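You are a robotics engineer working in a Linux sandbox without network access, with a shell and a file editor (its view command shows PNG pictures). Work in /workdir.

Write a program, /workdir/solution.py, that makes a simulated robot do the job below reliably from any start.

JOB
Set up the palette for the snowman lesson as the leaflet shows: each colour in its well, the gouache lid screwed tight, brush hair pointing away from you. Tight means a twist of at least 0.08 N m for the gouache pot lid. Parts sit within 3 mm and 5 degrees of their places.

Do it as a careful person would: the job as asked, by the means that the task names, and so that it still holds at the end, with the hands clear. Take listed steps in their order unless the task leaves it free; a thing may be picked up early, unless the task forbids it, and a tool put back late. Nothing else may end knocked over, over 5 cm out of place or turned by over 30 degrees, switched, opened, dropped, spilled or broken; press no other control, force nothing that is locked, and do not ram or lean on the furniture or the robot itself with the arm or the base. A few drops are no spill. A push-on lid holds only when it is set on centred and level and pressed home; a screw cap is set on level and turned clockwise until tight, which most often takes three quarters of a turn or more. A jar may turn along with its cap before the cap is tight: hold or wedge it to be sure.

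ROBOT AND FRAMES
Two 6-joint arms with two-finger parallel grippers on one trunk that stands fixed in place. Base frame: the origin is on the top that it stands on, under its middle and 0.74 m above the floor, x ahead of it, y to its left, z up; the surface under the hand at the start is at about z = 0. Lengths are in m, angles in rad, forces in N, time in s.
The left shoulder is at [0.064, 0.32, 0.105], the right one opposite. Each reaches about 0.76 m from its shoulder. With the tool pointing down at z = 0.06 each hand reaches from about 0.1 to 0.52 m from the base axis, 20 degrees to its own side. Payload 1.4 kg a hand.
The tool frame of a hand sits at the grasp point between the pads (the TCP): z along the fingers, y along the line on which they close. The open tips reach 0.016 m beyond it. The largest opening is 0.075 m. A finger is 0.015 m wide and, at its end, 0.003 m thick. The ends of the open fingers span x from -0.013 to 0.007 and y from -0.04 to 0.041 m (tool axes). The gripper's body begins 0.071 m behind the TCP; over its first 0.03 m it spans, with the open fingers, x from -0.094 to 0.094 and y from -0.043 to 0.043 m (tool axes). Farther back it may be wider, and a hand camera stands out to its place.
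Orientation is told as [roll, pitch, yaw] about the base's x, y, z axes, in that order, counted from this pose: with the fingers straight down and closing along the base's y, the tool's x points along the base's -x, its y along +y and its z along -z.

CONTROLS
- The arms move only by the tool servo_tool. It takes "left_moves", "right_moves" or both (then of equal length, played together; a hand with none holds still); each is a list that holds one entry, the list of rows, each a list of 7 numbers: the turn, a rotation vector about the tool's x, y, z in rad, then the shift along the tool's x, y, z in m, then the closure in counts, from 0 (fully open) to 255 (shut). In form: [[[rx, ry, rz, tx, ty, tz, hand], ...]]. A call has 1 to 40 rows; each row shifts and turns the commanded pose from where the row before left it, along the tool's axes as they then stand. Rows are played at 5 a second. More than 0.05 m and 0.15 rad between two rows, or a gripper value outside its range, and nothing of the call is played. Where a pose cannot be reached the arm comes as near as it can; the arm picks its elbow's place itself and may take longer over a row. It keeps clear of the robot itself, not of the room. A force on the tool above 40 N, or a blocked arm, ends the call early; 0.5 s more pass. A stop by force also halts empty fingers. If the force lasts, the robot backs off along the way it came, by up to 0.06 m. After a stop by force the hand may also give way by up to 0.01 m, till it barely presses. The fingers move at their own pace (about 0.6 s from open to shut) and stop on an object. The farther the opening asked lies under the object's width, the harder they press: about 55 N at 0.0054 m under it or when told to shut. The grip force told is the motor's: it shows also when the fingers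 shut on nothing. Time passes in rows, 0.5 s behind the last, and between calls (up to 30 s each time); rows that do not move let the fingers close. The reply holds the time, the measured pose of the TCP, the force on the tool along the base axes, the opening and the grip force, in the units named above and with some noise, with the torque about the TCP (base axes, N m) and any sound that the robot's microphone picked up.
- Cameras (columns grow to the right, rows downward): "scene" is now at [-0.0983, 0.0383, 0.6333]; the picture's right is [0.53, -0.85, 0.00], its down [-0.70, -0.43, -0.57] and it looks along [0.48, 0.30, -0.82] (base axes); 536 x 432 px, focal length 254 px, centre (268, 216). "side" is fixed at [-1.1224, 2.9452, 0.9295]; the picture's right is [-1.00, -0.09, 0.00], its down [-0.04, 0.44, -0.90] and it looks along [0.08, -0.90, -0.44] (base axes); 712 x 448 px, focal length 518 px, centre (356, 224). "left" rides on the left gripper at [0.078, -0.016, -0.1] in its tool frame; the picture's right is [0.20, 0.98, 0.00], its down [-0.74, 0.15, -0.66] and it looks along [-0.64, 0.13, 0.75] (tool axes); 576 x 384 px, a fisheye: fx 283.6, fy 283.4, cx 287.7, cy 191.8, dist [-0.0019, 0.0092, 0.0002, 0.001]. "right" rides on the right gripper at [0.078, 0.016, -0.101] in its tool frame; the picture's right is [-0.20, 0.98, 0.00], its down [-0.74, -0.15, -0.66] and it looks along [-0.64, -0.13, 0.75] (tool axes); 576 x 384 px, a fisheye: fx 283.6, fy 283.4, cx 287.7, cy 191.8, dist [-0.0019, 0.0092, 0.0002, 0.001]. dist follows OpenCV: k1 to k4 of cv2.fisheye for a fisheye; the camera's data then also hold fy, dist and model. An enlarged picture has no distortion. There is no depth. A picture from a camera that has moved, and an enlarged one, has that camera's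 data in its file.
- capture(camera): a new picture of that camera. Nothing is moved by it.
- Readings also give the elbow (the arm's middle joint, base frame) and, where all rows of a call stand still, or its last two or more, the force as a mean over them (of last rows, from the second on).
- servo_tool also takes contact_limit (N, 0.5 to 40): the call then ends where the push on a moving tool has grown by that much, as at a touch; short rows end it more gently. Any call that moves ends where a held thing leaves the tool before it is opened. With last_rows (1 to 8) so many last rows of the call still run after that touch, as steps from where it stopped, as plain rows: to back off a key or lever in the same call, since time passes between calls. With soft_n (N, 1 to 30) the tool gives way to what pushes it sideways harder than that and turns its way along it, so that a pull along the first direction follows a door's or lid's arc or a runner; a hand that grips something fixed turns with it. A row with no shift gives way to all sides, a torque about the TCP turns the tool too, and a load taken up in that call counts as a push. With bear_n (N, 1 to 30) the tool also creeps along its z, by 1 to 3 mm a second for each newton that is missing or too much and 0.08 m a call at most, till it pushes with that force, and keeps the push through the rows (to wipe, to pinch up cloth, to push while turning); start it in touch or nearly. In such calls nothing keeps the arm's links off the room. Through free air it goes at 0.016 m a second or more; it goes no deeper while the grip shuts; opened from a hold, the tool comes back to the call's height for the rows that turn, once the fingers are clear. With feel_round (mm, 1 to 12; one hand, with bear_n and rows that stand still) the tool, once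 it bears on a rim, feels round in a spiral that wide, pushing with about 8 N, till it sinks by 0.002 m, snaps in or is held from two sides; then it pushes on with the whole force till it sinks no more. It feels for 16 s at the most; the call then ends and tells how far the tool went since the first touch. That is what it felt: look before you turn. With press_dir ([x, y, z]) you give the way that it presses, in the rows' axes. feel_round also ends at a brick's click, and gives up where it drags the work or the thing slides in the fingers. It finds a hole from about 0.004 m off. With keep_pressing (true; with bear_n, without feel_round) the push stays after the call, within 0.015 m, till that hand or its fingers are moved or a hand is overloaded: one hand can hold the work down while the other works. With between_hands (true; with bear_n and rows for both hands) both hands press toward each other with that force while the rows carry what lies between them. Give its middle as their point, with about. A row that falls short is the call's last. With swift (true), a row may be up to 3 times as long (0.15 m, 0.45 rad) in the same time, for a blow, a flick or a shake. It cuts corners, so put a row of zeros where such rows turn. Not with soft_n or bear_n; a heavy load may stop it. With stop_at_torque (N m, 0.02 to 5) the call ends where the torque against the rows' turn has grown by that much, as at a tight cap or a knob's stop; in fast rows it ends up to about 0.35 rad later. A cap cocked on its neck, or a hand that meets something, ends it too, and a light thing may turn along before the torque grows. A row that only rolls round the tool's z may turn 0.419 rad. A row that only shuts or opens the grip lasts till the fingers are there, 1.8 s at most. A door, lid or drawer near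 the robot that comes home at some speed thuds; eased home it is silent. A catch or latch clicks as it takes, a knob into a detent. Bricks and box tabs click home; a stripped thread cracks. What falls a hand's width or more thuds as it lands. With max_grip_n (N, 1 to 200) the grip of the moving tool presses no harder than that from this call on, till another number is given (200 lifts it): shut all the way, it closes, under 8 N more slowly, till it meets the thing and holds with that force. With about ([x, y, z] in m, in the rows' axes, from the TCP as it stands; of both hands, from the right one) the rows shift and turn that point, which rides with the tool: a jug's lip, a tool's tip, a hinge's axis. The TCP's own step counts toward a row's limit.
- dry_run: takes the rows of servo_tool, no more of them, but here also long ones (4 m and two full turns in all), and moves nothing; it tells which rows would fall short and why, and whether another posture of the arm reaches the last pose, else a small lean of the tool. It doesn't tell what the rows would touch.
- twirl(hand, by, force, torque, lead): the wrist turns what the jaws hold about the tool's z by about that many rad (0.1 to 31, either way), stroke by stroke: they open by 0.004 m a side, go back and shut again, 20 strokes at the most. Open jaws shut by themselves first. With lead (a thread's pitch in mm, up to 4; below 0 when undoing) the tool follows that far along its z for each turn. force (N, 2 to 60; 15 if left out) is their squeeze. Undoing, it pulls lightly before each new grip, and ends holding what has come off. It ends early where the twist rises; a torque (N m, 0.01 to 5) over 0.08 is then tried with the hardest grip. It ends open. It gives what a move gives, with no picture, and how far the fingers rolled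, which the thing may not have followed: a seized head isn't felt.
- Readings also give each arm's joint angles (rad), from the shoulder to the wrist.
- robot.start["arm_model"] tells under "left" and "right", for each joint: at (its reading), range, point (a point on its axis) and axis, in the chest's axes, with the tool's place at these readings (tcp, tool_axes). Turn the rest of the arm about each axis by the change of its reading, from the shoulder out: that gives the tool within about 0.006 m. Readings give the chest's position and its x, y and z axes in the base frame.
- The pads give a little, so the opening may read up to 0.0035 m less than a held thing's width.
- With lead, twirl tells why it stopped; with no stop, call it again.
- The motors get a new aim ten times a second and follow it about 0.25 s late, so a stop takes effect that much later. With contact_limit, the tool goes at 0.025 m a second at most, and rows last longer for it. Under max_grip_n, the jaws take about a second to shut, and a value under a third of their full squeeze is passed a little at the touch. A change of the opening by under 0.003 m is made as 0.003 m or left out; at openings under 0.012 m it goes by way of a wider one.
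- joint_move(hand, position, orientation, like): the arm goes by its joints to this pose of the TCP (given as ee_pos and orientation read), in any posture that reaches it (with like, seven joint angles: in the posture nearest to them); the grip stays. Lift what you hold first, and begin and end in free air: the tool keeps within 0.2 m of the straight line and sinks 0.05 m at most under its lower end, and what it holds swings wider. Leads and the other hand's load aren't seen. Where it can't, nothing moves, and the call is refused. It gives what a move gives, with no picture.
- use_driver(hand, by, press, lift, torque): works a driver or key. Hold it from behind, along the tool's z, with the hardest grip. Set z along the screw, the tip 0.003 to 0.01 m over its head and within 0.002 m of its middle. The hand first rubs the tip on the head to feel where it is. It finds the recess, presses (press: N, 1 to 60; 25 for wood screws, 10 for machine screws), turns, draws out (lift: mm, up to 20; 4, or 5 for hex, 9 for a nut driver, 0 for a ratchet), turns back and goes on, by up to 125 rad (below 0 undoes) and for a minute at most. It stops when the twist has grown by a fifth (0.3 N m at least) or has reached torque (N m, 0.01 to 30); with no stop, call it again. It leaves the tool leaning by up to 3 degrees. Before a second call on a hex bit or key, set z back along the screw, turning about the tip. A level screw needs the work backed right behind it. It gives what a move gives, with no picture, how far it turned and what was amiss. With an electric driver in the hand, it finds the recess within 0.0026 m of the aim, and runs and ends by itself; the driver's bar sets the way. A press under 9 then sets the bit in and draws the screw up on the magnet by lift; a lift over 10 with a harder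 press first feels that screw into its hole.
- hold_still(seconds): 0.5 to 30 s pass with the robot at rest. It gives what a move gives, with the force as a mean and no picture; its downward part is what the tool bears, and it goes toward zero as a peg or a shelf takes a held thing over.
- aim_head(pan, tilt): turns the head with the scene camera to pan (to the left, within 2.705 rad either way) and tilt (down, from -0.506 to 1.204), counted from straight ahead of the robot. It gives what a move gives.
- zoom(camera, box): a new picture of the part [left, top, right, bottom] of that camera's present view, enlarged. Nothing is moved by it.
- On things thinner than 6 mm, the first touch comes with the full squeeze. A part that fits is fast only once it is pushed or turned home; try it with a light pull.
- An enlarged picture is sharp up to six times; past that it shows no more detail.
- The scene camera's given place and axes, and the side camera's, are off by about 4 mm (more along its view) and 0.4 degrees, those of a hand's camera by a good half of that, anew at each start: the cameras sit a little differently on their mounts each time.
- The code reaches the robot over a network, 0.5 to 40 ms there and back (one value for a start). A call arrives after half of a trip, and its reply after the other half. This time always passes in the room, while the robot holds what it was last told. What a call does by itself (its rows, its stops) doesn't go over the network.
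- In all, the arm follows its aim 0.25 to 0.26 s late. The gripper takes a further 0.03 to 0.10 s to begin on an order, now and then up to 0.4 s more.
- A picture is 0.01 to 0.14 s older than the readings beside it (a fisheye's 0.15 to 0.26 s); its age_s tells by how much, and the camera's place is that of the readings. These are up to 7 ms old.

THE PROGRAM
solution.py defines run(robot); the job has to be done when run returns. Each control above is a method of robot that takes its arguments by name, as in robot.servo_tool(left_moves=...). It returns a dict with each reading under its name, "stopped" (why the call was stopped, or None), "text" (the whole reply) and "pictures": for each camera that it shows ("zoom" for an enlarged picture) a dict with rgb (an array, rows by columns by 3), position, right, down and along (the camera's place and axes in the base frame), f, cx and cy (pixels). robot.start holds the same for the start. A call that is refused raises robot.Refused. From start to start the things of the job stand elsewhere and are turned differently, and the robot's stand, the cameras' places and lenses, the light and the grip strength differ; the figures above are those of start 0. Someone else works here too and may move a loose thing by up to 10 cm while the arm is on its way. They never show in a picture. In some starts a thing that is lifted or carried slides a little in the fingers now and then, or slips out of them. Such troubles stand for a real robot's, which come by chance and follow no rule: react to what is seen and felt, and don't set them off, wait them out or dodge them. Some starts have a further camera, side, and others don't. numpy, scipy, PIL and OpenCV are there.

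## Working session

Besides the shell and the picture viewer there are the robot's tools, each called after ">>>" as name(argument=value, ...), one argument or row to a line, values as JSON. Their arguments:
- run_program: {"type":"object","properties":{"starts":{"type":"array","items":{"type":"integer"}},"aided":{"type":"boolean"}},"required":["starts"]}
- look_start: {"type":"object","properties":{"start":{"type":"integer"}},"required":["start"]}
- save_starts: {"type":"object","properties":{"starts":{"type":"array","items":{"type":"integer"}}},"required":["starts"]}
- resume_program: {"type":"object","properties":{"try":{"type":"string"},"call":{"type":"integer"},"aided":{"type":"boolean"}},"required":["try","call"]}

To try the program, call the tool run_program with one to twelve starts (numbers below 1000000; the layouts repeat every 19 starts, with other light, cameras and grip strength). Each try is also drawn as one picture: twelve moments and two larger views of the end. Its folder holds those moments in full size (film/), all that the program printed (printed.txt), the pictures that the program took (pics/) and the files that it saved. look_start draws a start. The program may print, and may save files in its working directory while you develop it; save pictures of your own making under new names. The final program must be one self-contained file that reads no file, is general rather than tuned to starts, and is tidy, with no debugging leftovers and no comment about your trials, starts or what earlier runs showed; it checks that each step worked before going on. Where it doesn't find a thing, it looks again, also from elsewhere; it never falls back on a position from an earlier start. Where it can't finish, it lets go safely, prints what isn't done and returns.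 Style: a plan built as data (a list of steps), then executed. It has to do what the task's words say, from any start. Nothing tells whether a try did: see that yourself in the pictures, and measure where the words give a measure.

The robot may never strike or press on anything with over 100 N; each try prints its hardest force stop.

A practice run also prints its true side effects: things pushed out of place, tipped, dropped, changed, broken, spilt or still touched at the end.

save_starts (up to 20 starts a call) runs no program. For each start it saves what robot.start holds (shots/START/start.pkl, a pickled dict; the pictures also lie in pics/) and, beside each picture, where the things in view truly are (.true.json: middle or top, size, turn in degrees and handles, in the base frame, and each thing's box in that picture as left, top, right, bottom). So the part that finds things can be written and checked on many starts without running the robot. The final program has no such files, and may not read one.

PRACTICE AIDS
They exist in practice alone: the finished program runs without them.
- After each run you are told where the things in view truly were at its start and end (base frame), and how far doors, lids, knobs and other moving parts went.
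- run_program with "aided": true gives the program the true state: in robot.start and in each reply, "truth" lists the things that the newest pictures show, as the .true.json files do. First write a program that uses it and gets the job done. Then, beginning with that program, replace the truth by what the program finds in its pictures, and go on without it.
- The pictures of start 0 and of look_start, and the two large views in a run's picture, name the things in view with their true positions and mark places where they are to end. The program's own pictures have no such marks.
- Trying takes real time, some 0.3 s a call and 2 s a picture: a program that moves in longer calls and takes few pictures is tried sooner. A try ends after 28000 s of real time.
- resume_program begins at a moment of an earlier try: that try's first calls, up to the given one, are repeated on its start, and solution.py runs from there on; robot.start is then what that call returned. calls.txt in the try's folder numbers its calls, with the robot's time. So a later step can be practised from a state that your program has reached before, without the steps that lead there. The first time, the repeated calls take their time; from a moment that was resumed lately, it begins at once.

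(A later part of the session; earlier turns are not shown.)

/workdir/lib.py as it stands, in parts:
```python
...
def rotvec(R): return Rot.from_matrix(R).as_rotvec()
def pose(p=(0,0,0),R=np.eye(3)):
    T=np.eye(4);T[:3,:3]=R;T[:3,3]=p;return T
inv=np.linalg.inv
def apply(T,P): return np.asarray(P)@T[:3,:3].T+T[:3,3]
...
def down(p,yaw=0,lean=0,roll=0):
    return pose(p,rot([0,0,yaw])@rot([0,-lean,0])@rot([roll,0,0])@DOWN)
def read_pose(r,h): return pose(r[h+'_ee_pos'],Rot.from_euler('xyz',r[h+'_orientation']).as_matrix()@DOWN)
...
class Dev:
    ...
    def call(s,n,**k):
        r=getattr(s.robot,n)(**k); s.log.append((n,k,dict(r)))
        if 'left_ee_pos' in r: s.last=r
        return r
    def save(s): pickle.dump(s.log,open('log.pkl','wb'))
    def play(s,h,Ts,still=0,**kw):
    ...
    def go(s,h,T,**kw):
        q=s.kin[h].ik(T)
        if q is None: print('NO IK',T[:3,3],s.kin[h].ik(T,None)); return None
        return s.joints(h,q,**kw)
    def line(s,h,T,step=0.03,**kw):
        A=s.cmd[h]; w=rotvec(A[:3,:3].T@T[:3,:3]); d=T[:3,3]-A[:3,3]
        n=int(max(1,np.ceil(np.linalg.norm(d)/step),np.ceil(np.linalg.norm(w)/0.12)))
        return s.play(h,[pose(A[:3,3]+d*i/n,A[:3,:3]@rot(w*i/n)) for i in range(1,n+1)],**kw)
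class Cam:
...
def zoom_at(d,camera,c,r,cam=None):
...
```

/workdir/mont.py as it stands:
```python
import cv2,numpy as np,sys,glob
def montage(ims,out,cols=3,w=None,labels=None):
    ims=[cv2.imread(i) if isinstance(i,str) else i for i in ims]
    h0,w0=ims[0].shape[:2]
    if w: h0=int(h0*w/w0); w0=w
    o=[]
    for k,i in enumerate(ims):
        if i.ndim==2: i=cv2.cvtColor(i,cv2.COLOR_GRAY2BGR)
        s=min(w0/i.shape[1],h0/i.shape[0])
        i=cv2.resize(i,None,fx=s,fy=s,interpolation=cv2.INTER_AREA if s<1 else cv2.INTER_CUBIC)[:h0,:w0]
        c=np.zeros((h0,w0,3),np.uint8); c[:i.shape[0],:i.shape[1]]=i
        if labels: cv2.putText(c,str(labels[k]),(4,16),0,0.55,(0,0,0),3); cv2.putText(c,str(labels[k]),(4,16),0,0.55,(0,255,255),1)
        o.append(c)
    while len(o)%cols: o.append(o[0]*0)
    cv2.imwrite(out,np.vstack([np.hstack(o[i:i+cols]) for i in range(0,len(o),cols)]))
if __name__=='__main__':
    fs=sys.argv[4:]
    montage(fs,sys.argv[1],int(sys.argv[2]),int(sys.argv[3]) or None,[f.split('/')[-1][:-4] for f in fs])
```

View /workdir/v/a.png

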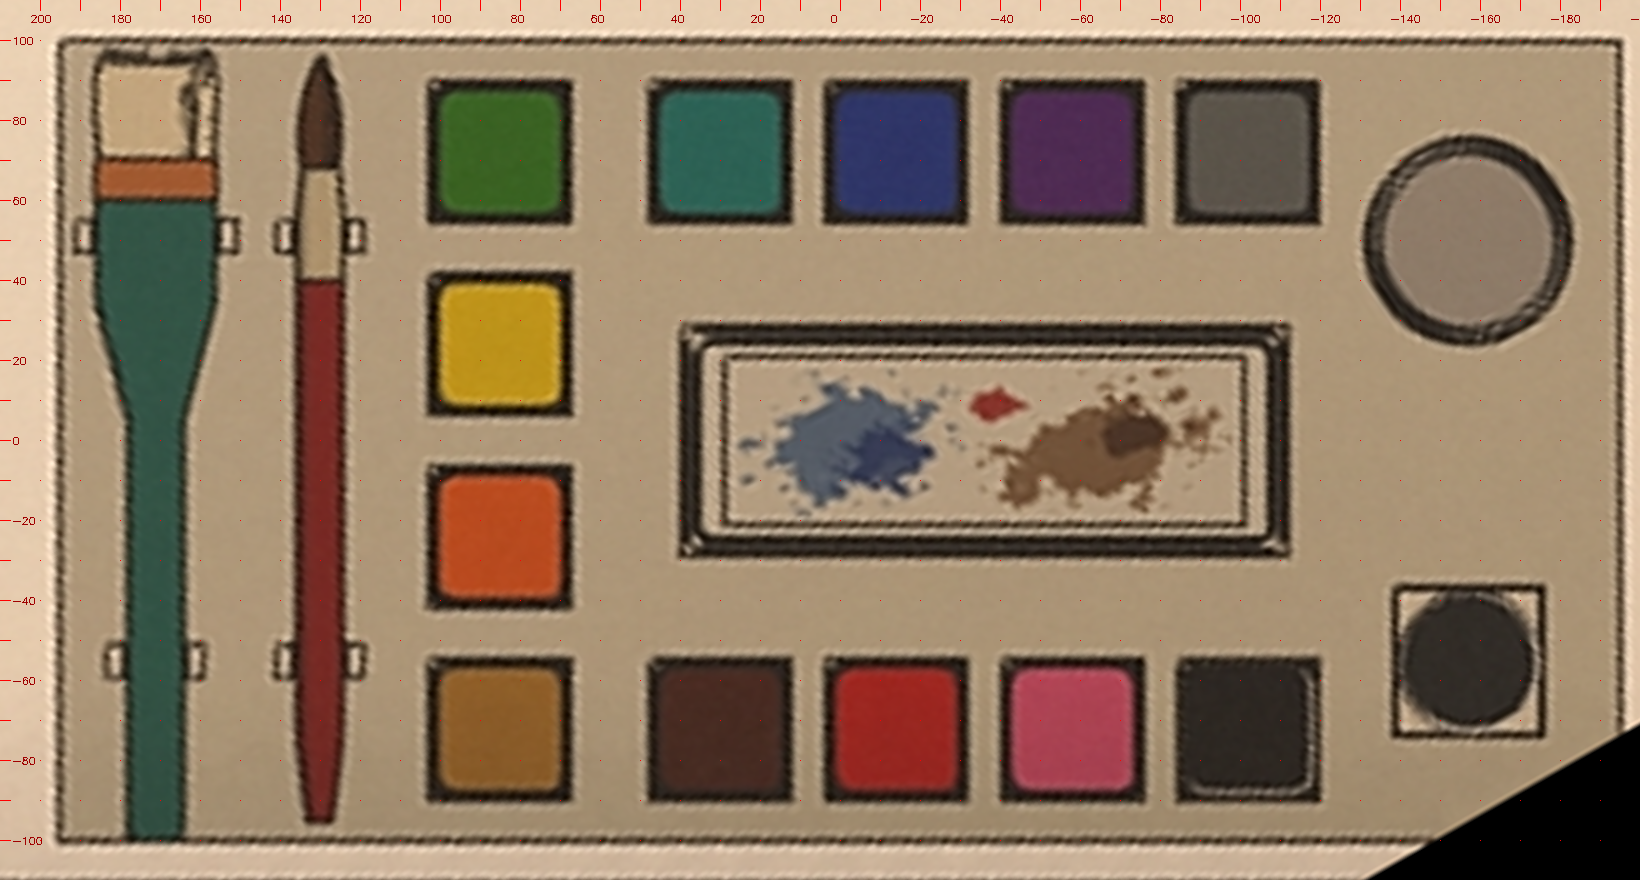

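```bash
cd /workdir
cat > solution.py <<'E'
import sys; sys.path.insert(0,'/workdir')
from lib import *
def run(robot):
    d=Dev(robot)
    def polar(h,az,r,z,lean=0.3):
        k=d.kin[h]; return down([k.base[0]+r*np.cos(az),k.base[1]+r*np.sin(az),z],az,lean=lean)
    def look(h,c,yaw,dist,elev,r):
        c=np.array(c); Tc=inv(read_pose(robot.start,h))@Cam(robot.start['pictures'][h]).T
        T=down([0,0,0],yaw,lean=elev); T[:3,3]=c-apply(T,Tc[:3,3]+dist*(Tc[:3,2]*0.95-0.3*Tc[:3,1]))
        if d.go(h,T,still=2) is None: return
        print(T[:3,3].round(3)); zoom_at(d,h,c,r)
    look('left',[0.209,0.052,0.02],-0.9,0.17,0.35,0.035)
    look('left',[0.305,0.148,0.02],-1.2,0.17,0.35,0.035)
    look('left',[0.081,0.109,0.025],-1.0,0.19,0.45,0.045)
    look('left',[0.081,0.109,0.025],-0.6,0.19,0.2,0.045)
    look('right',[0.508,-0.43,0.03],-0.2,0.19,0.45,0.05)
    look('right',[0.3,-0.385,0.02],0,0.17,0.0,0.08)
    look('right',[0.3,-0.385,0.02],-1.4,0.17,0.2,0.08)
    look('right',[0.295,0.035,0.04],0.4,0.17,0.45,0.045)
    d.call('capture',camera='right')
    # stiffness: press shut fingers on the board
    h='right'; d.grip[h]=255
    d.go(h,down([0.22,-0.2,0.06]),still=3); d.call('capture',camera=h)
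    def show(r,tag):
        T=read_pose(r,h); print(tag,'cmd',(d.cmd[h][:3,3]*1e3).round(1),'err',((T-d.cmd[h])[:3,3]*1e3).round(1),np.degrees(rotvec(T[:3,:3]@d.cmd[h][:3,:3].T)).round(1),'F',r[h+'_contact_force'],r[h+'_moment'],r['stopped'])
    for z in (0.034,0.03,0.026,0.023,0.02,0.017,0.014,0.011):
        show(d.line(h,down([0.22,-0.2,z]),still=2),'z')
    d.call('capture',camera=h)
    for x in (0.222,0.224,0.227,0.23):
        show(d.line(h,down([x,-0.2,0.011]),still=2),'x')
    for y in (-0.198,-0.196,-0.193,-0.19):
        show(d.line(h,down([0.23,y,0.011]),still=2),'y')
    d.call('capture',camera=h)
    show(d.line(h,down([0.23,-0.19,0.045]),still=2),'up'); d.call('capture',camera=h)
    r=d.line(h,down([0.23,-0.19,0.0]),step=0.003,contact_limit=3); print(r['text'])
    show(d.play(h,[],still=3),'still')
    show(d.line(h,pose([0,0,0.02])@d.cmd[h],still=2),'up')
    d.save()
E
```

```text
(no output)
```

>>> run_program(
  starts=[2],
)

```text
start 2: the program ran to its end; ended at 45 s after 42 calls; force stops 6, the hardest at 56 N; side effects: none; picture: runs/006_start2/film.png
truly, at the start (base frame, m): ochre paint pan middle [0.426, 0.247, 0.02], turned -107.0 degrees; orange paint pan middle [0.122, 0.015, 0.011], turned 77.0 degrees; lemon paint pan middle [0.493, 0.334, 0.02], turned 50.0 degrees; leaf green paint pan middle [0.266, 0.22, 0.02], turned 83.0 degrees; turquoise paint pan middle [0.509, 0.134, 0.02], turned 141.0 degrees; cobalt paint pan middle [0.273, 0.168, 0.02], turned 87.0 degrees; violet paint pan middle [0.334, 0.219, 0.02], turned -105.0 degrees; grey paint pan middle [0.526, 0.207, 0.019], turned -45.0 degrees; sienna paint pan middle [0.224, 0.162, 0.02], turned -89.0 degrees; red paint pan middle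 [0.419, 0.135, 0.02], turned -94.0 degrees; rose paint pan middle [0.209, 0.052, 0.02], turned -164.0 degrees; black paint pan middle [0.357, 0.346, 0.017], turned -93.0 degrees; mixing dish middle [0.3, -0.385, 0.02], turned 0.0 degrees; steel dipper middle [0.508, -0.43, 0.032], turned 66.0 degrees; square gouache pot middle [0.081, 0.109, 0.023], turned -48.0 degrees; teal wash brush middle [0.349, -0.475, 0.029], turned 0.0 degrees
truly, at the end (base frame, m): ochre paint pan middle [0.426, 0.247, 0.02], turned -107.0 degrees; orange paint pan middle [0.122, 0.015, 0.011], turned 77.0 degrees; lemon paint pan middle [0.493, 0.334, 0.02], turned 50.0 degrees; leaf green paint pan middle [0.266, 0.22, 0.02], turned 83.0 degrees; turquoise paint pan middle [0.509, 0.134, 0.02], turned 141.0 degrees; cobalt paint pan middle [0.273, 0.168, 0.02], turned 87.0 degrees; violet paint pan middle [0.334, 0.219, 0.02], turned -105.0 degrees; grey paint pan middle [0.526, 0.207, 0.019], turned -45.0 degrees; sienna paint pan middle [0.224, 0.162, 0.02], turned -90.0 degrees; red paint pan middle [0.419, 0.135, 0.02], turned -94.0 degrees; rose paint pan middle [0.209, 0.052, 0.02], turned -164.0 degrees; black paint pan middle [0.357, 0.346, 0.017], turned -93.0 degrees; mixing dish middle [0.3, -0.385, 0.02], turned 0.0 degrees; steel dipper middle [0.508, -0.43, 0.032], turned 66.0 degrees; square gouache pot middle [0.081, 0.109, 0.023], turned -48.0 degrees; teal wash brush middle [0.349, -0.475, 0.029], turned 0.0 degrees
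[0. 0. 0.] [0. 0. 0.] F [1.4, -0.3, 13.3] [0.01, -0.12, -0.02] stopped in row 3 (right hand): the force on the tool passed its limit at 45 N (the readings are from after the stop); the commanded pose is now the measured one
STOP stopped in row 4 (right hand): the force on the tool passed its limit at 47 N (the readings are from after the stop); the commanded pose is now the measured one []
y cmd [ 194.9 -209.4   27.5] err [0. 0. 0.] [0. 0. 0.] F [0.9, -0.5, 11.1] [0.02, -0.06, 0.03] stopped in row 4 (right hand): the force on the tool passed its limit at 47 N (the readings are from after the stop); the commanded pose is now the measured one
y cmd [ 230. -196.   11.] err [-35.2 -13.7  13.1] [-2.7  8.8  0.8] F [-0.7, -4.4, 35.4] [0.02, -0.25, -0.05] None
y cmd [ 230. -193.   11.] err [-35.1 -16.5  13.2] [-3.3  8.8  1. ] F [-0.7, -3.3, 35.5] [0.04, -0.25, -0.05] None
y cmd [ 230. -190.   11.] err [-34.8 -18.9  13.7] [-4.   8.7  1.2] F [-1.1, -5.1, 36.7] [0.05, -0.32, -0.02] None
up cmd [ 230. -190.   45.] err [ 3.9  1.4 -3.5] [ 0.3 -1.   0.3] F [0.4, -0.5, -1.2] [0.01, 0.05, 0.01] None
STOP stopped in row 7 (right hand): the force on the tool changed by as much as was asked; the commanded pose now lies on the row's line, as far along as the tool got []
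clock: 42.5
left_ee_pos: [0.0741, 0.1156, 0.0966]
left_orientation: [-0.002, -0.206, -0.607]
left_contact_force: [-0.5, 0.9, 0.1]
left_moment: [-0.01, 0.0, 0.03]
left_width: 0.0749
left_gripper_force: 0.0
left_joint angles: [1.456, -0.354, 0.0, 2.208, 1.15, 1.724, 0.84]
left_elbow: [0.052, 0.3711, 0.353]
right_ee_pos: [0.2359, -0.1873, 0.0276]
right_orientation: [0.007, -0.023, 0.0]
right_contact_force: [-0.1, 0.4, 0.4]
right_moment: [0.02, 0.01, 0.03]
right_width: 0.0
right_gripper_force: 0.1
right_joint angles: [0.476, -0.038, 0.0, 2.257, 0.901, 1.574, 0.476]
right_elbow: [0.069, -0.295, 0.3691]
right joints allow a turn about the tool's z of: [1.571, -2.793]
chest position: [-0.0001, -0.0, 0.105]
chest axes: [[1.0, 0.0, 0.0], [0.0, 1.0, 0.0], [0.0, 0.0, 1.0]]
head pan, tilt: [-0.094, 1.054]
stops so far: 6, the hardest at 56 N
stopped in row 7 (right hand): the force on the tool changed by as much as was asked; the commanded pose now lies on the row's line, as far along as the tool got
still cmd [ 235.9 -187.3   27.6] err [ 0.1 -0.3  0.1] [ 0.1 -0.2 -0.1] F [0.7, 0.5, -0.1] [0.01, 0.02, -0.02] None
up cmd [ 235.9 -187.3   47.6] err [ 0.8 -0.5 -1.1] [ 0.2 -0.3 -0.1] F [0.3, 0.8, -1.3] [0.05, 0.04, 0.02] None
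```

```bash
cd /workdir; cut -c1-170 runs/006*/printed.txt | head -32; python3 mont.py v/d.png 4 450 $(ls runs/006*/pics/0*_zoom.png) && echo ok
```

```text
[0.206 0.059 0.075]
[0.305 0.156 0.075]
[0.067 0.133 0.092]
[0.073 0.116 0.096]
[ 0.481 -0.426  0.098]
[ 0.313 -0.388  0.075]
[ 0.298 -0.387  0.076]
[0.285 0.028 0.095]
z cmd [ 220. -200.   34.] err [-0.5 -0.4  0.3] [-0.1  0.  -0. ] F [0.3, -0.2, 0.3] [0.01, 0.01, -0.01] None
z cmd [ 220. -200.   30.] err [-0.6 -0.6  0.5] [-0.1 -0.   0.1] F [-1.0, 0.6, 0.4] [0.0, 0.0, 0.03] None
z cmd [ 220. -200.   26.] err [-0.1 -0.4  0.8] [-0.1 -0.   0.2] F [0.4, 0.8, 0.8] [-0.03, -0.03, 0.0] None
z cmd [ 220. -200.   23.] err [-0.2 -0.9  2.5] [-0.1  0.1  0.1] F [0.8, 0.0, 7.3] [0.03, 0.02, -0.01] None
z cmd [ 220. -200.   20.] err [-0.7 -0.6  5. ] [-0.1  0.2  0.2] F [2.7, -0.2, 19.5] [-0.02, 0.07, -0.01] None
z cmd [ 220. -200.   17.] err [-2.9 -1.3  6.1] [-0.1  0.7  0.3] F [2.2, -1.4, 24.8] [-0.02, 0.04, -0.01] None
z cmd [ 220. -200.   14.] err [-3.6 -1.7  7.9] [-0.1  0.8  0.3] F [3.8, -1.2, 29.2] [-0.01, 0.08, 0.01] None
STOP stopped in row 3 (right hand): the force on the tool passed its limit at 41 N (the readings are from after the stop); the commanded pose is now the measured one []
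z cmd [ 217.1 -200.9   25. ] err [0. 0. 0.] [0. 0. 0.] F [2.6, -0.8, 17.3] [-0.01, 0.04, -0.01] stopped in row 3 (right hand): the force on the tool passed its limit at 4
STOP stopped in row 3 (right hand): the force on the tool passed its limit at 56 N (the readings are from after the stop); the commanded pose is now the measured one []
x cmd [ 215.  -201.9   25. ] err [0. 0. 0.] [0. 0. 0.] F [2.1, -0.9, 16.2] [0.0, -0.03, 0.0] stopped in row 3 (right hand): the force on the tool passed its limit at 56 N
STOP stopped in row 3 (right hand): the force on the tool passed its limit at 53 N (the readings are from after the stop); the commanded pose is now the measured one []
x cmd [ 212.7 -202.7   25.6] err [0. 0. 0.] [0. 0. 0.] F [1.1, -0.8, 18.1] [-0.01, -0.23, 0.04] stopped in row 3 (right hand): the force on the tool passed its limit at 5
STOP stopped in row 2 (right hand): the force on the tool passed its limit at 56 N (the readings are from after the stop); the commanded pose is now the measured one []
x cmd [ 209.1 -204.4   25.7] err [0. 0. 0.] [0. 0. 0.] F [0.1, 0.0, 16.4] [-0.06, -0.15, 0.01] stopped in row 2 (right hand): the force on the tool passed its limit at 56
STOP stopped in row 3 (right hand): the force on the tool passed its limit at 45 N (the readings are from after the stop); the commanded pose is now the measured one []
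x cmd [ 203.4 -206.5   26.6] err [0. 0. 0.] [0. 0. 0.] F [1.4, -0.3, 13.3] [0.01, -0.12, -0.02] stopped in row 3 (right hand): the force on the tool passed its limit at 4
STOP stopped in row 4 (right hand): the force on the tool passed its limit at 47 N (the readings are from after the stop); the commanded pose is now the measured one []
y cmd [ 194.9 -209.4   27.5] err [0. 0. 0.] [0. 0. 0.] F [0.9, -0.5, 11.1] [0.02, -0.06, 0.03] stopped in row 4 (right hand): the force on the tool passed its limit at 47
y cmd [ 230. -196.   11.] err [-35.2 -13.7  13.1] [-2.7  8.8  0.8] F [-0.7, -4.4, 35.4] [0.02, -0.25, -0.05] None
y cmd [ 230. -193.   11.] err [-35.1 -16.5  13.2] [-3.3  8.8  1. ] F [-0.7, -3.3, 35.5] [0.04, -0.25, -0.05] None
y cmd [ 230. -190.   11.] err [-34.8 -18.9  13.7] [-4.   8.7  1.2] F [-1.1, -5.1, 36.7] [0.05, -0.32, -0.02] None
up cmd [ 230. -190.   45.] err [ 3.9  1.4 -3.5] [ 0.3 -1.   0.3] F [0.4, -0.5, -1.2] [0.01, 0.05, 0.01] None
STOP stopped in row 7 (right hand): the force on the tool changed by as much as was asked; the commanded pose now lies on the row's line, as far along as the tool got []
ok
```

View /workdir/v/d.png

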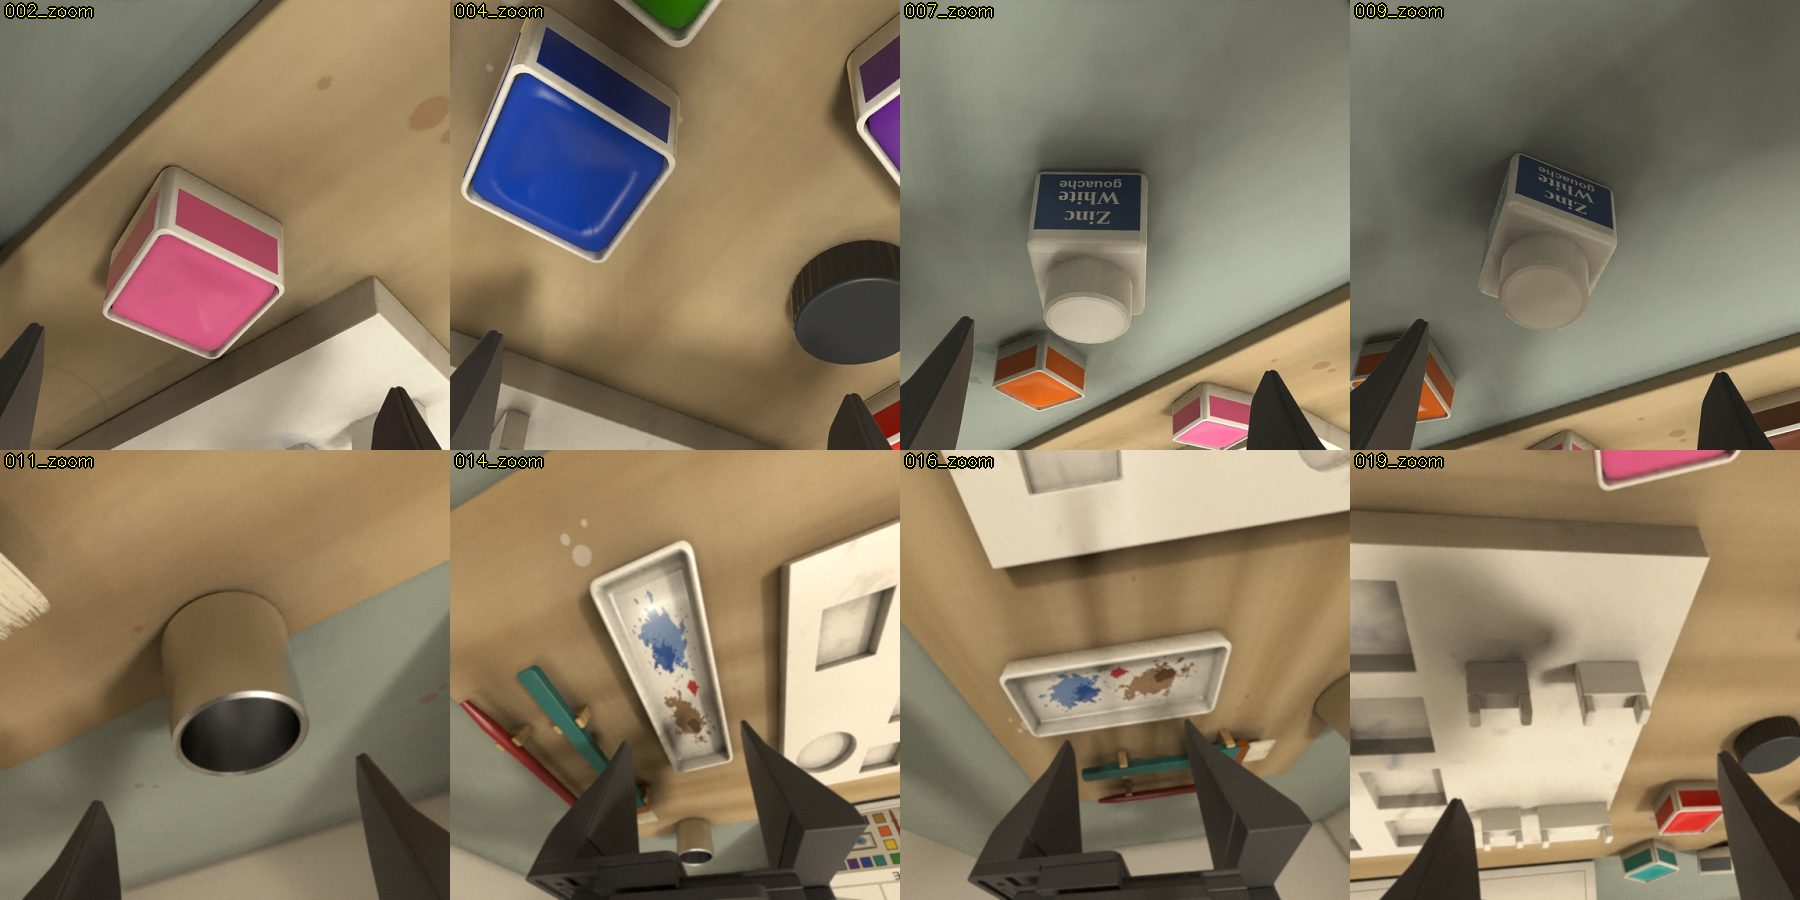

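```bash
cd /workdir
mkdir -p src; cat > src/a_geometry.py <<'E'
"""Sets up the watercolour palette as the leaflet shows.

The head camera surveys the desk; the hand cameras then fit edge models of the
palette and of each part, which steers every grasp and every insertion.
Poses are 4 x 4 matrices in the base frame, lengths are in m, angles in rad.
"""
import itertools
from collections import namedtuple

import cv2
import numpy as np
from numpy.linalg import inv, norm
from scipy.optimize import linear_sum_assignment
from scipy.spatial.transform import Rotation

# ---------------------------------------------------------------- geometry

X, Y, Z = np.eye(3)
FINGERS_DOWN = np.diag([-1.0, 1.0, -1.0])
MM = 0.001
DEG = np.pi / 180


class Trouble(Exception):
    """A step did not work out."""


def rot(vector):
    return cv2.Rodrigues(np.asarray(vector, float))[0]


def rotvec(matrix):
    return Rotation.from_matrix(matrix[:3, :3]).as_rotvec()


def pose(position=(0, 0, 0), matrix=np.eye(3)):
    result = np.eye(4)
    result[:3, :3], result[:3, 3] = matrix, position
    return result


def turned(vector):
    return pose(matrix=rot(vector))


def twist(six):
    return pose(six[:3], rot(six[3:]))


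def untwist(frame):
    return np.r_[frame[:3, 3], rotvec(frame)]


def apply(frame, points):
    return np.asarray(points, float) @ frame[:3, :3].T + frame[:3, 3]


def raised(frame, height):
    return pose(height * Z) @ frame


def wrap(angle):
    return (angle + np.pi) % (2 * np.pi) - np.pi


def unit(vectors):
    return vectors / (norm(vectors, axis=-1, keepdims=True) + 1e-12)


def tilt_of(frame):
    return np.arccos(np.clip(frame[2, 2], -1, 1))


def yaw_of(frame):
    return np.arctan2(frame[1, 0] - frame[0, 1], frame[0, 0] + frame[1, 1])


def gap(first, second):
    """Distance and angle between two poses."""
    return norm(first[:3, 3] - second[:3, 3]), norm(rotvec(first[:3, :3].T @ second[:3, :3]))


def between(first, second, share):
    turn = rotvec(first[:3, :3].T @ second[:3, :3])
    return pose(first[:3, 3] + share * (second[:3, 3] - first[:3, 3]), first[:3, :3] @ rot(share * turn))


def rigid(columns):
    left, _, right = np.linalg.svd(np.array(columns, float).T)
    return left @ right


E
cat > src/b_vision.py <<'E'
# ------------------------------------------------------------------ pictures

def sample(image, pixels):
    flat = pixels.reshape(-1, pixels.shape[-2], 2).astype(np.float32)
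    values = cv2.remap(image, flat[..., 0], flat[..., 1], cv2.INTER_LINEAR, borderMode=cv2.BORDER_REPLICATE)
    return values.reshape(pixels.shape[:-1] + image.shape[2:])


class View:
    """A picture with its camera; frame is the camera's pose."""

    def __init__(self, picture):
        self.rgb = picture["rgb"]
        self.image = cv2.GaussianBlur(self.rgb.astype(np.float32), (0, 0), 0.7)
        self.size = np.array(self.rgb.shape[1::-1])
        self.focal = np.array([picture["f"], picture.get("fy", picture["f"])])
        self.centre = np.array([picture["cx"], picture["cy"]])
        self.dist = np.array(picture["dist"]) if picture.get("model") == "fisheye" else None
        self.frame = pose(picture["position"], rigid([picture["right"], picture["down"], picture["along"]]))
        self.hidden = np.zeros(self.rgb.shape[:2], np.uint8)
        self.spread = {}

    def bend(self, angle):
        return np.polyval([*self.dist[::-1], 1], angle * angle)

    def pixels(self, local):
        if self.dist is None:
            return local[..., :2] / np.maximum(local[..., 2:], 1e-3) * self.focal + self.centre
        radius = norm(local[..., :2], axis=-1, keepdims=True) + 1e-12
        angle = np.minimum(np.arctan2(radius, local[..., 2:]), 1.6)
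        return local[..., :2] * (angle * self.bend(angle) / radius) * self.focal + self.centre

    def project(self, points):
        return self.pixels(apply(inv(self.frame), points))

    def on_level(self, pixels, height):
        """Where the rays through these pixels meet a level plane."""
        flat = (np.asarray(pixels, float) - self.centre) / self.focal
        radius = norm(flat, axis=-1, keepdims=True) + 1e-12
        angle = np.arctan(radius) if self.dist is None else radius / self.bend(radius / self.bend(radius))
        rays = np.concatenate([flat / radius * np.sin(angle), np.cos(angle)], -1) @ self.frame[:3, :3].T
        return self.frame[:3, 3] + rays * (height - self.frame[2, 3]) / np.minimum(rays[..., 2:], -0.02)

    def shows(self, pixels):
        inside = ((pixels > 4) & (pixels < self.size - 5)).all(-1)
        if self.dist is not None:
            inside &= norm((pixels - self.centre) / self.focal, axis=-1) < 1.0
        index = np.clip(pixels, 0, self.size - 1).astype(int)
        return inside & (self.hidden[index[..., 1], index[..., 0]] == 0)

    def scale(self, point):
        """Pixels for each metre at this point."""
        local = apply(inv(self.frame), point)
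        return self.focal[0] / max(local[2] if self.dist is None else norm(local), 0.03)

    def outline(self, points):
        return cv2.convexHull(np.clip(self.project(points), -2000, 2000).astype(np.int32))

    def hide(self, points, rim=5):
        """Marks what lies behind the hull of these points as not seen."""
        hull = self.outline(points)
        cv2.fillConvexPoly(self.hidden, hull, 1)
        cv2.polylines(self.hidden, [hull], True, 1, rim)

    def edge_maps(self, reach):
        """Edge strength for 16 directions and then for 8 unsigned ones, spread over some pixels."""
        if reach not in self.spread:
            image = cv2.GaussianBlur(self.image, (0, 0), 0.7)
            level = image.mean(2, keepdims=True) + 30
            across, along = (cv2.Sobel(image, -1, *order, scale=0.25) / level for order in ((1, 0), (0, 1)))
            maps = np.zeros((24,) + image.shape[:2], np.float32)
            whole = norm(across, axis=2) ** 2 + norm(along, axis=2) ** 2 + 1e-6
            for k in range(8):
                slope = -across * np.float32(np.cos(k * np.pi / 8)) - along * np.float32(np.sin(k * np.pi / 8))
                power = norm(slope, axis=2) ** 2
                maps[16 + k] = np.clip(np.sqrt(power / 3) / 0.06 - 0.15, 0, 1) * (power / whole) ** 4
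                falling = slope.sum(2) > 0
                maps[k], maps[k + 8] = maps[16 + k] * falling, maps[16 + k] * ~falling
            disc = cv2.getStructuringElement(cv2.MORPH_ELLIPSE, (2 * reach + 1,) * 2)
            self.spread[reach] = np.stack([cv2.GaussianBlur(cv2.dilate(m, disc), (0, 0), 0.4 * reach) for m in maps])
        return self.spread[reach]


# -------------------------------------------------------------- edge fitting
# An edge model is an array of samples, each of four vectors: the point, the
# edge's direction, the way to its darker side (zero if either side may be the
# darker one) and the normal of the face that it lies on (zero if always seen).

NOWHERE = np.zeros(3)
Fit = namedtuple("Fit", "frame score count covariance")


def line(start, end, dark=NOWHERE, face=NOWHERE, step=2.5 * MM):
    start, end = np.array(start, float), np.array(end, float)
    count = max(2, int(norm(end - start) / step))
    shares = (np.arange(count)[:, None] + 0.5) / count
    return np.stack(np.broadcast_arrays(start + shares * (end - start), unit(end - start), dark, face), 1)


def rectangle(centre, first, second, outward, face=NOWHERE, corner=0.0, step=2.5 * MM):
    """A rectangle with these half sides; outward is 1 if it is darker outside, -1 if inside."""
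    sides = []
    for half, other in ((first, second), (-first, second), (second, first), (-second, first)):
        run = other - corner * unit(other)
        sides.append(line(centre + half - run, centre + half + run, outward * unit(half), face, step))
    return np.concatenate(sides)


def circle(centre, radius, outward, face=NOWHERE, count=36):
    angles = np.arange(count)[:, None] * 2 * np.pi / count
    spokes = np.cos(angles) * X + np.sin(angles) * Y
    return np.stack(np.broadcast_arrays(centre + radius * spokes, np.cross(Z, spokes), outward * spokes, face), 1)


def cylinder_sides(eye, radius, bottom, top, outward):
    """The outline of an upright cylinder's wall as seen from the eye, with its foot."""
    distance = norm(eye[:2])
    foot = circle(bottom * Z, radius, outward)
    foot[:, 3] = unit(foot[:, 0] * [1, 1, 0])
    parts = [foot]
    if distance > 1.05 * radius:
        for sign in (1, -1):
            spoke = rot(sign * np.arccos(radius / distance) * Z) @ (eye * [1, 1, 0] / distance)
            parts.append(line(radius * spoke + bottom * Z, radius * spoke + top * Z, outward * spoke))
    return np.concatenate(parts)


def facing(edges, eye):
    slant = (unit(eye - edges[:, 0]) * edges[:, 3]).sum(1)
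    return edges[(slant > 0.2) | ~edges[:, 3].any(1)]


def imaged(view, model, frame):
    """The model's samples in view, their pixels and their image normals, which point to the dark side."""
    local = inv(view.frame) @ frame
    eye = inv(local)[:3, 3]
    edges = facing(model(eye), eye)
    points = apply(local, edges[:, 0])
    pixels = view.pixels(points)
    run, dark = (view.pixels(points + 1e-4 * edges[:, k] @ local[:3, :3].T) - pixels for k in (1, 2))
    normals = unit(run)[:, ::-1] * [-1, 1]
    normals[(normals * dark).sum(1) < 0] *= -1
    keep = view.shows(pixels) & (points[:, 2] > 0.02)
    return edges[keep], pixels[keep], normals[keep]


def find_edges(view, edges, pixels, normals, reach):
    """Each sample's offset along its normal to a clear edge nearby, and that edge's strength."""
    steps = np.arange(-reach - 1.5, reach + 1.6, 0.5)
    spots = pixels[:, None] + steps[:, None] * normals[:, None]
    sideways = normals[:, None, ::-1] * [-1, 1]
    profile = sum(sample(view.image, spots + k * sideways) for k in (-1.5, 0, 1.5)) / 3
    drop = profile[:, :-4] - profile[:, 4:]
    strength = np.sqrt((drop ** 2).mean(2))
    allowed = (drop.sum(2) > 0) | ~edges[:, 2].any(1)[:, None]
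    before, here, after = strength[:, :-2], strength[:, 1:-1], strength[:, 2:]
    contrast = here / (profile[:, 3:-3].mean(2) + 30)
    peaks = (here >= before) & (here > after) & allowed[:, 1:-1] & (contrast > 0.018)
    rating = peaks * np.sqrt(np.minimum(contrast, 0.15)) * np.exp(-0.5 * (steps[3:-3] / (0.6 * reach)) ** 2)
    best = np.arange(len(pixels)), rating.argmax(1)
    shift = 0.25 * (before[best] - after[best]) / np.minimum(before[best] - 2 * here[best] + after[best], -1e-9)
    found = rating[best] > 0
    return (steps[3:-3][best[1]] + shift) * found, contrast[best] * found


def refine(views, model, frame, prior, spread, reaches=(6, 4, 3, 2, 2)):
    """Moves the model onto the pictures' edges; spread is the prior's doubt along and about its own axes."""
    stiffness = 1 / np.asarray(spread) ** 2
    for reach in reaches:
        targets = []
        for view in views:
            edges, pixels, normals = imaged(view, model, frame)
            if len(edges):
                offsets, contrast = find_edges(view, edges, pixels, normals, reach)
                targets.append((view, edges[:, 0], pixels + offsets[:, None] * normals, normals, contrast))
        if not targets:
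            return Fit(frame, 0.0, 0, np.diag(1 / stiffness))
        trust = np.minimum(np.concatenate([target[4] for target in targets]) / 0.06, 1)

        def misses(trial):
            return np.concatenate([((view.project(apply(trial, points)) - aims) * normals).sum(1)
                                   for view, points, aims, normals, _ in targets])

        miss = misses(frame)
        slopes = np.stack([(misses(frame @ twist(1e-5 * axis)) - miss) / 1e-5 for axis in np.eye(6)], 1)
        change, away = np.zeros(6), untwist(inv(prior) @ frame)
        for width in (0.6 * reach, 0.4 * reach, 0.3 * reach):
            weights = trust / (1 + ((miss + slopes @ change) / width) ** 2) ** 2 / (2 * width) ** 2
            information = slopes.T @ (slopes * weights[:, None]) + np.diag(stiffness)
            change = -np.linalg.solve(information, slopes.T @ (weights * miss) + stiffness * away)
        frame = frame @ twist(change)
    agreement = trust * np.exp(-0.5 * (misses(frame) / 0.8) ** 2)
    return Fit(frame, agreement.mean(), len(agreement), inv(information))


def scan(view, model, frames, radius, keep=4):
    """Slides the model, in each of these poses, over the picture; gives the poses that match best."""
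    scale = view.scale(frames[0][:3, 3])
    reach = int(np.clip(round(1.2 * MM * scale), 2, 5))
    maps = view.edge_maps(reach)
    steps = reach * np.arange(-int(radius * scale / reach) - 1, int(radius * scale / reach) + 2)
    shifts = np.stack(np.meshgrid(steps, steps), -1).reshape(-1, 2)
    matches = []
    for frame in frames:
        edges, pixels, normals = imaged(view, model, frame)
        if len(edges) < 15:
            continue
        some = slice(None, None, 1 + len(edges) // 90)
        bins = np.round(np.arctan2(normals[some, 1], normals[some, 0]) * 8 / np.pi).astype(int) % 16
        bins = np.where(edges[some, 2].any(1), bins, 16 + bins % 8)
        spots = np.clip(np.round(pixels[some]).astype(int) + shifts[:, None], 0, view.size - 1)
        scores = maps[bins, spots[..., 1], spots[..., 0]].mean(1)
        place = view.on_level(view.project(frame[:3, 3]) + shifts[scores.argmax()], frame[2, 3])
        matches.append((scores.max(), pose(place, frame[:3, :3])))
    return [frame for _, frame in sorted(matches, key=lambda match: -match[0])[:keep]]


E
cat > dev.py <<'E'
import sys,glob,pickle,importlib
def source(upto='z'):
    return ''.join(open(f).read() for f in sorted(glob.glob('/workdir/src/*.py')) if f.split('/')[-1][0]<=upto)
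open('/workdir/v/_all.py','w').write(source())
sys.path.insert(0,'/workdir/v')
from _all import *
from mont import montage
np.set_printoptions(suppress=True,linewidth=200)
def load(run): return pickle.load(open(glob.glob('/workdir/runs/'+run+'/log.pkl')[0],'rb'))
def views(log):
    out=[];last=None
    for n,k,r in log:
        if 'left_ee_pos' in r: last=r
        if n in('zoom','capture'):
            c=View(list(r['pictures'].values())[0]); c.name=k['camera']; c.kind=n; c.reading=last; out.append(c)
    return out
def draw(v,model,frame,im=None,k=2,col=None):
    if im is None: im=cv2.resize(v.rgb[:,:,::-1],None,fx=k,fy=k,interpolation=cv2.INTER_CUBIC)
    e,uv,n=imaged(v,model,frame)
    if len(e)==0: return im
    d,c=find_edges(v,e,uv,n,2)
    for p,dd,cc in zip(uv,d,c): cv2.circle(im,tuple(np.round(((p+.5)*k-.5)*16).astype(int)),18,col or ((0,255,0) if cc>0.03 and abs(dd)<1 else (0,0,255)),-1,cv2.LINE_AA,4)
    return im
def crop(v,im,frame,r=0.04,k=2):
    c=(v.project(frame[:3,3])*k).astype(int); h=int(r*v.scale(frame[:3,3])*k)
    return cv2.getRectSubPix(im,(2*h,2*h),(float(c[0]),float(c[1])))
def plane(v,frame,a,b,ra,rb,res=0.0001,gain=1):
    """rectify the plane through frame origin spanned by a (right), b (up); 5 mm grid"""
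    A,B=np.meshgrid(np.arange(ra[0],ra[1],res),np.arange(rb[1],rb[0],-res))
    o=np.clip(sample(v.rgb,v.project(apply(frame,A[...,None]*a+B[...,None]*b)))*float(gain),0,255).astype(np.uint8)[:,:,::-1].copy()
    for x in np.arange(np.ceil(ra[0]*200),ra[1]*200):
        for y in np.arange(np.ceil(rb[0]*200),rb[1]*200):
            cv2.circle(o,(int(round((x/200-ra[0])/res)),int(round((rb[1]-y/200)/res))),3 if x==0 and y==0 else 1,(0,0,255),-1)
    return o
E
cat > t6.py <<'E'
from dev import *
V=views(load('006*'))
top=lambda h,z,o:(lambda eye:rectangle(z*Z,h*X,h*Y,o,corner=.003))
ims=[]
ring=lambda eye:np.concatenate([top(.0168,0,1)(eye),top(.0156,0,-1)(eye)])
for i,p in((0,[.209,.052,.031]),(1,[.273,.168,.031])):
    v=V[i]; c=scan(v,ring,[pose(np.array(p)+[0,0,dz],rot(a*Z)) for a in np.arange(0,90,4)*DEG for dz in(-.005,0,.005)],0.025)
    f=max((refine([v],ring,k,k,[.02]*3+[.2]*3) for k in c),key=lambda f:f.score); print(f.score,f.frame[:3,3],tilt_of(f.frame)/DEG)
    ims.append(plane(v,f.frame,X,Y,(-.022,.022),(-.022,.022)))
    eye=inv(f.frame)@v.frame[:,3]; n=max((X,-X,Y,-Y),key=lambda n:n@eye[:3])
    ims.append(plane(v,f.frame@pose(n*.017),np.cross(Z,n),Z,(-.022,.022),(-.033,.011)))
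# pot: label as the reference
v=V[2]
lab=lambda eye:np.concatenate([circle(.046*Z,.014,1),rectangle(NOWHERE+.018*X+.0155*Z,.015*Y,.012*Z,-1)])
c=scan(v,lab,[pose([.081,.109,dz],rot(a*Z)) for a in np.arange(90,180,4)*DEG for dz in(-.005,0,.005)],0.025)
f=max((refine([v],lab,k,k,[.02,.02,.002]+[.03,.03,.2]) for k in c),key=lambda f:f.score); print(f.score,f.frame[:3,3],tilt_of(f.frame)/DEG)
ims.append(crop(v,draw(v,lab,f.frame),f.frame@pose(.023*Z)))
ims.append(plane(v,f.frame@pose(X*.018),Y,Z,(-.022,.022),(-.004,.04),gain=1.6))
ims.append(plane(v,f.frame@pose(Z*.046),X,Y,(-.022,.022),(-.022,.022),gain=1.4))
ims.append(plane(v,f.frame@pose(X*.014),Y,Z,(-.022,.022),(.01,.054),gain=1.6))
montage(ims,'v/a.png',4)
E
python3 t6.py
```

```text
0.8473954058828729 [0.20646084 0.04529471 0.03894563] 2.6402404484510984
0.7105990669134905 [0.2713389  0.16280711 0.03644802] 1.4363263617084825
0.4019808585352525 [0.07669427 0.09591612 0.00452213] 1.7412842103371107
```

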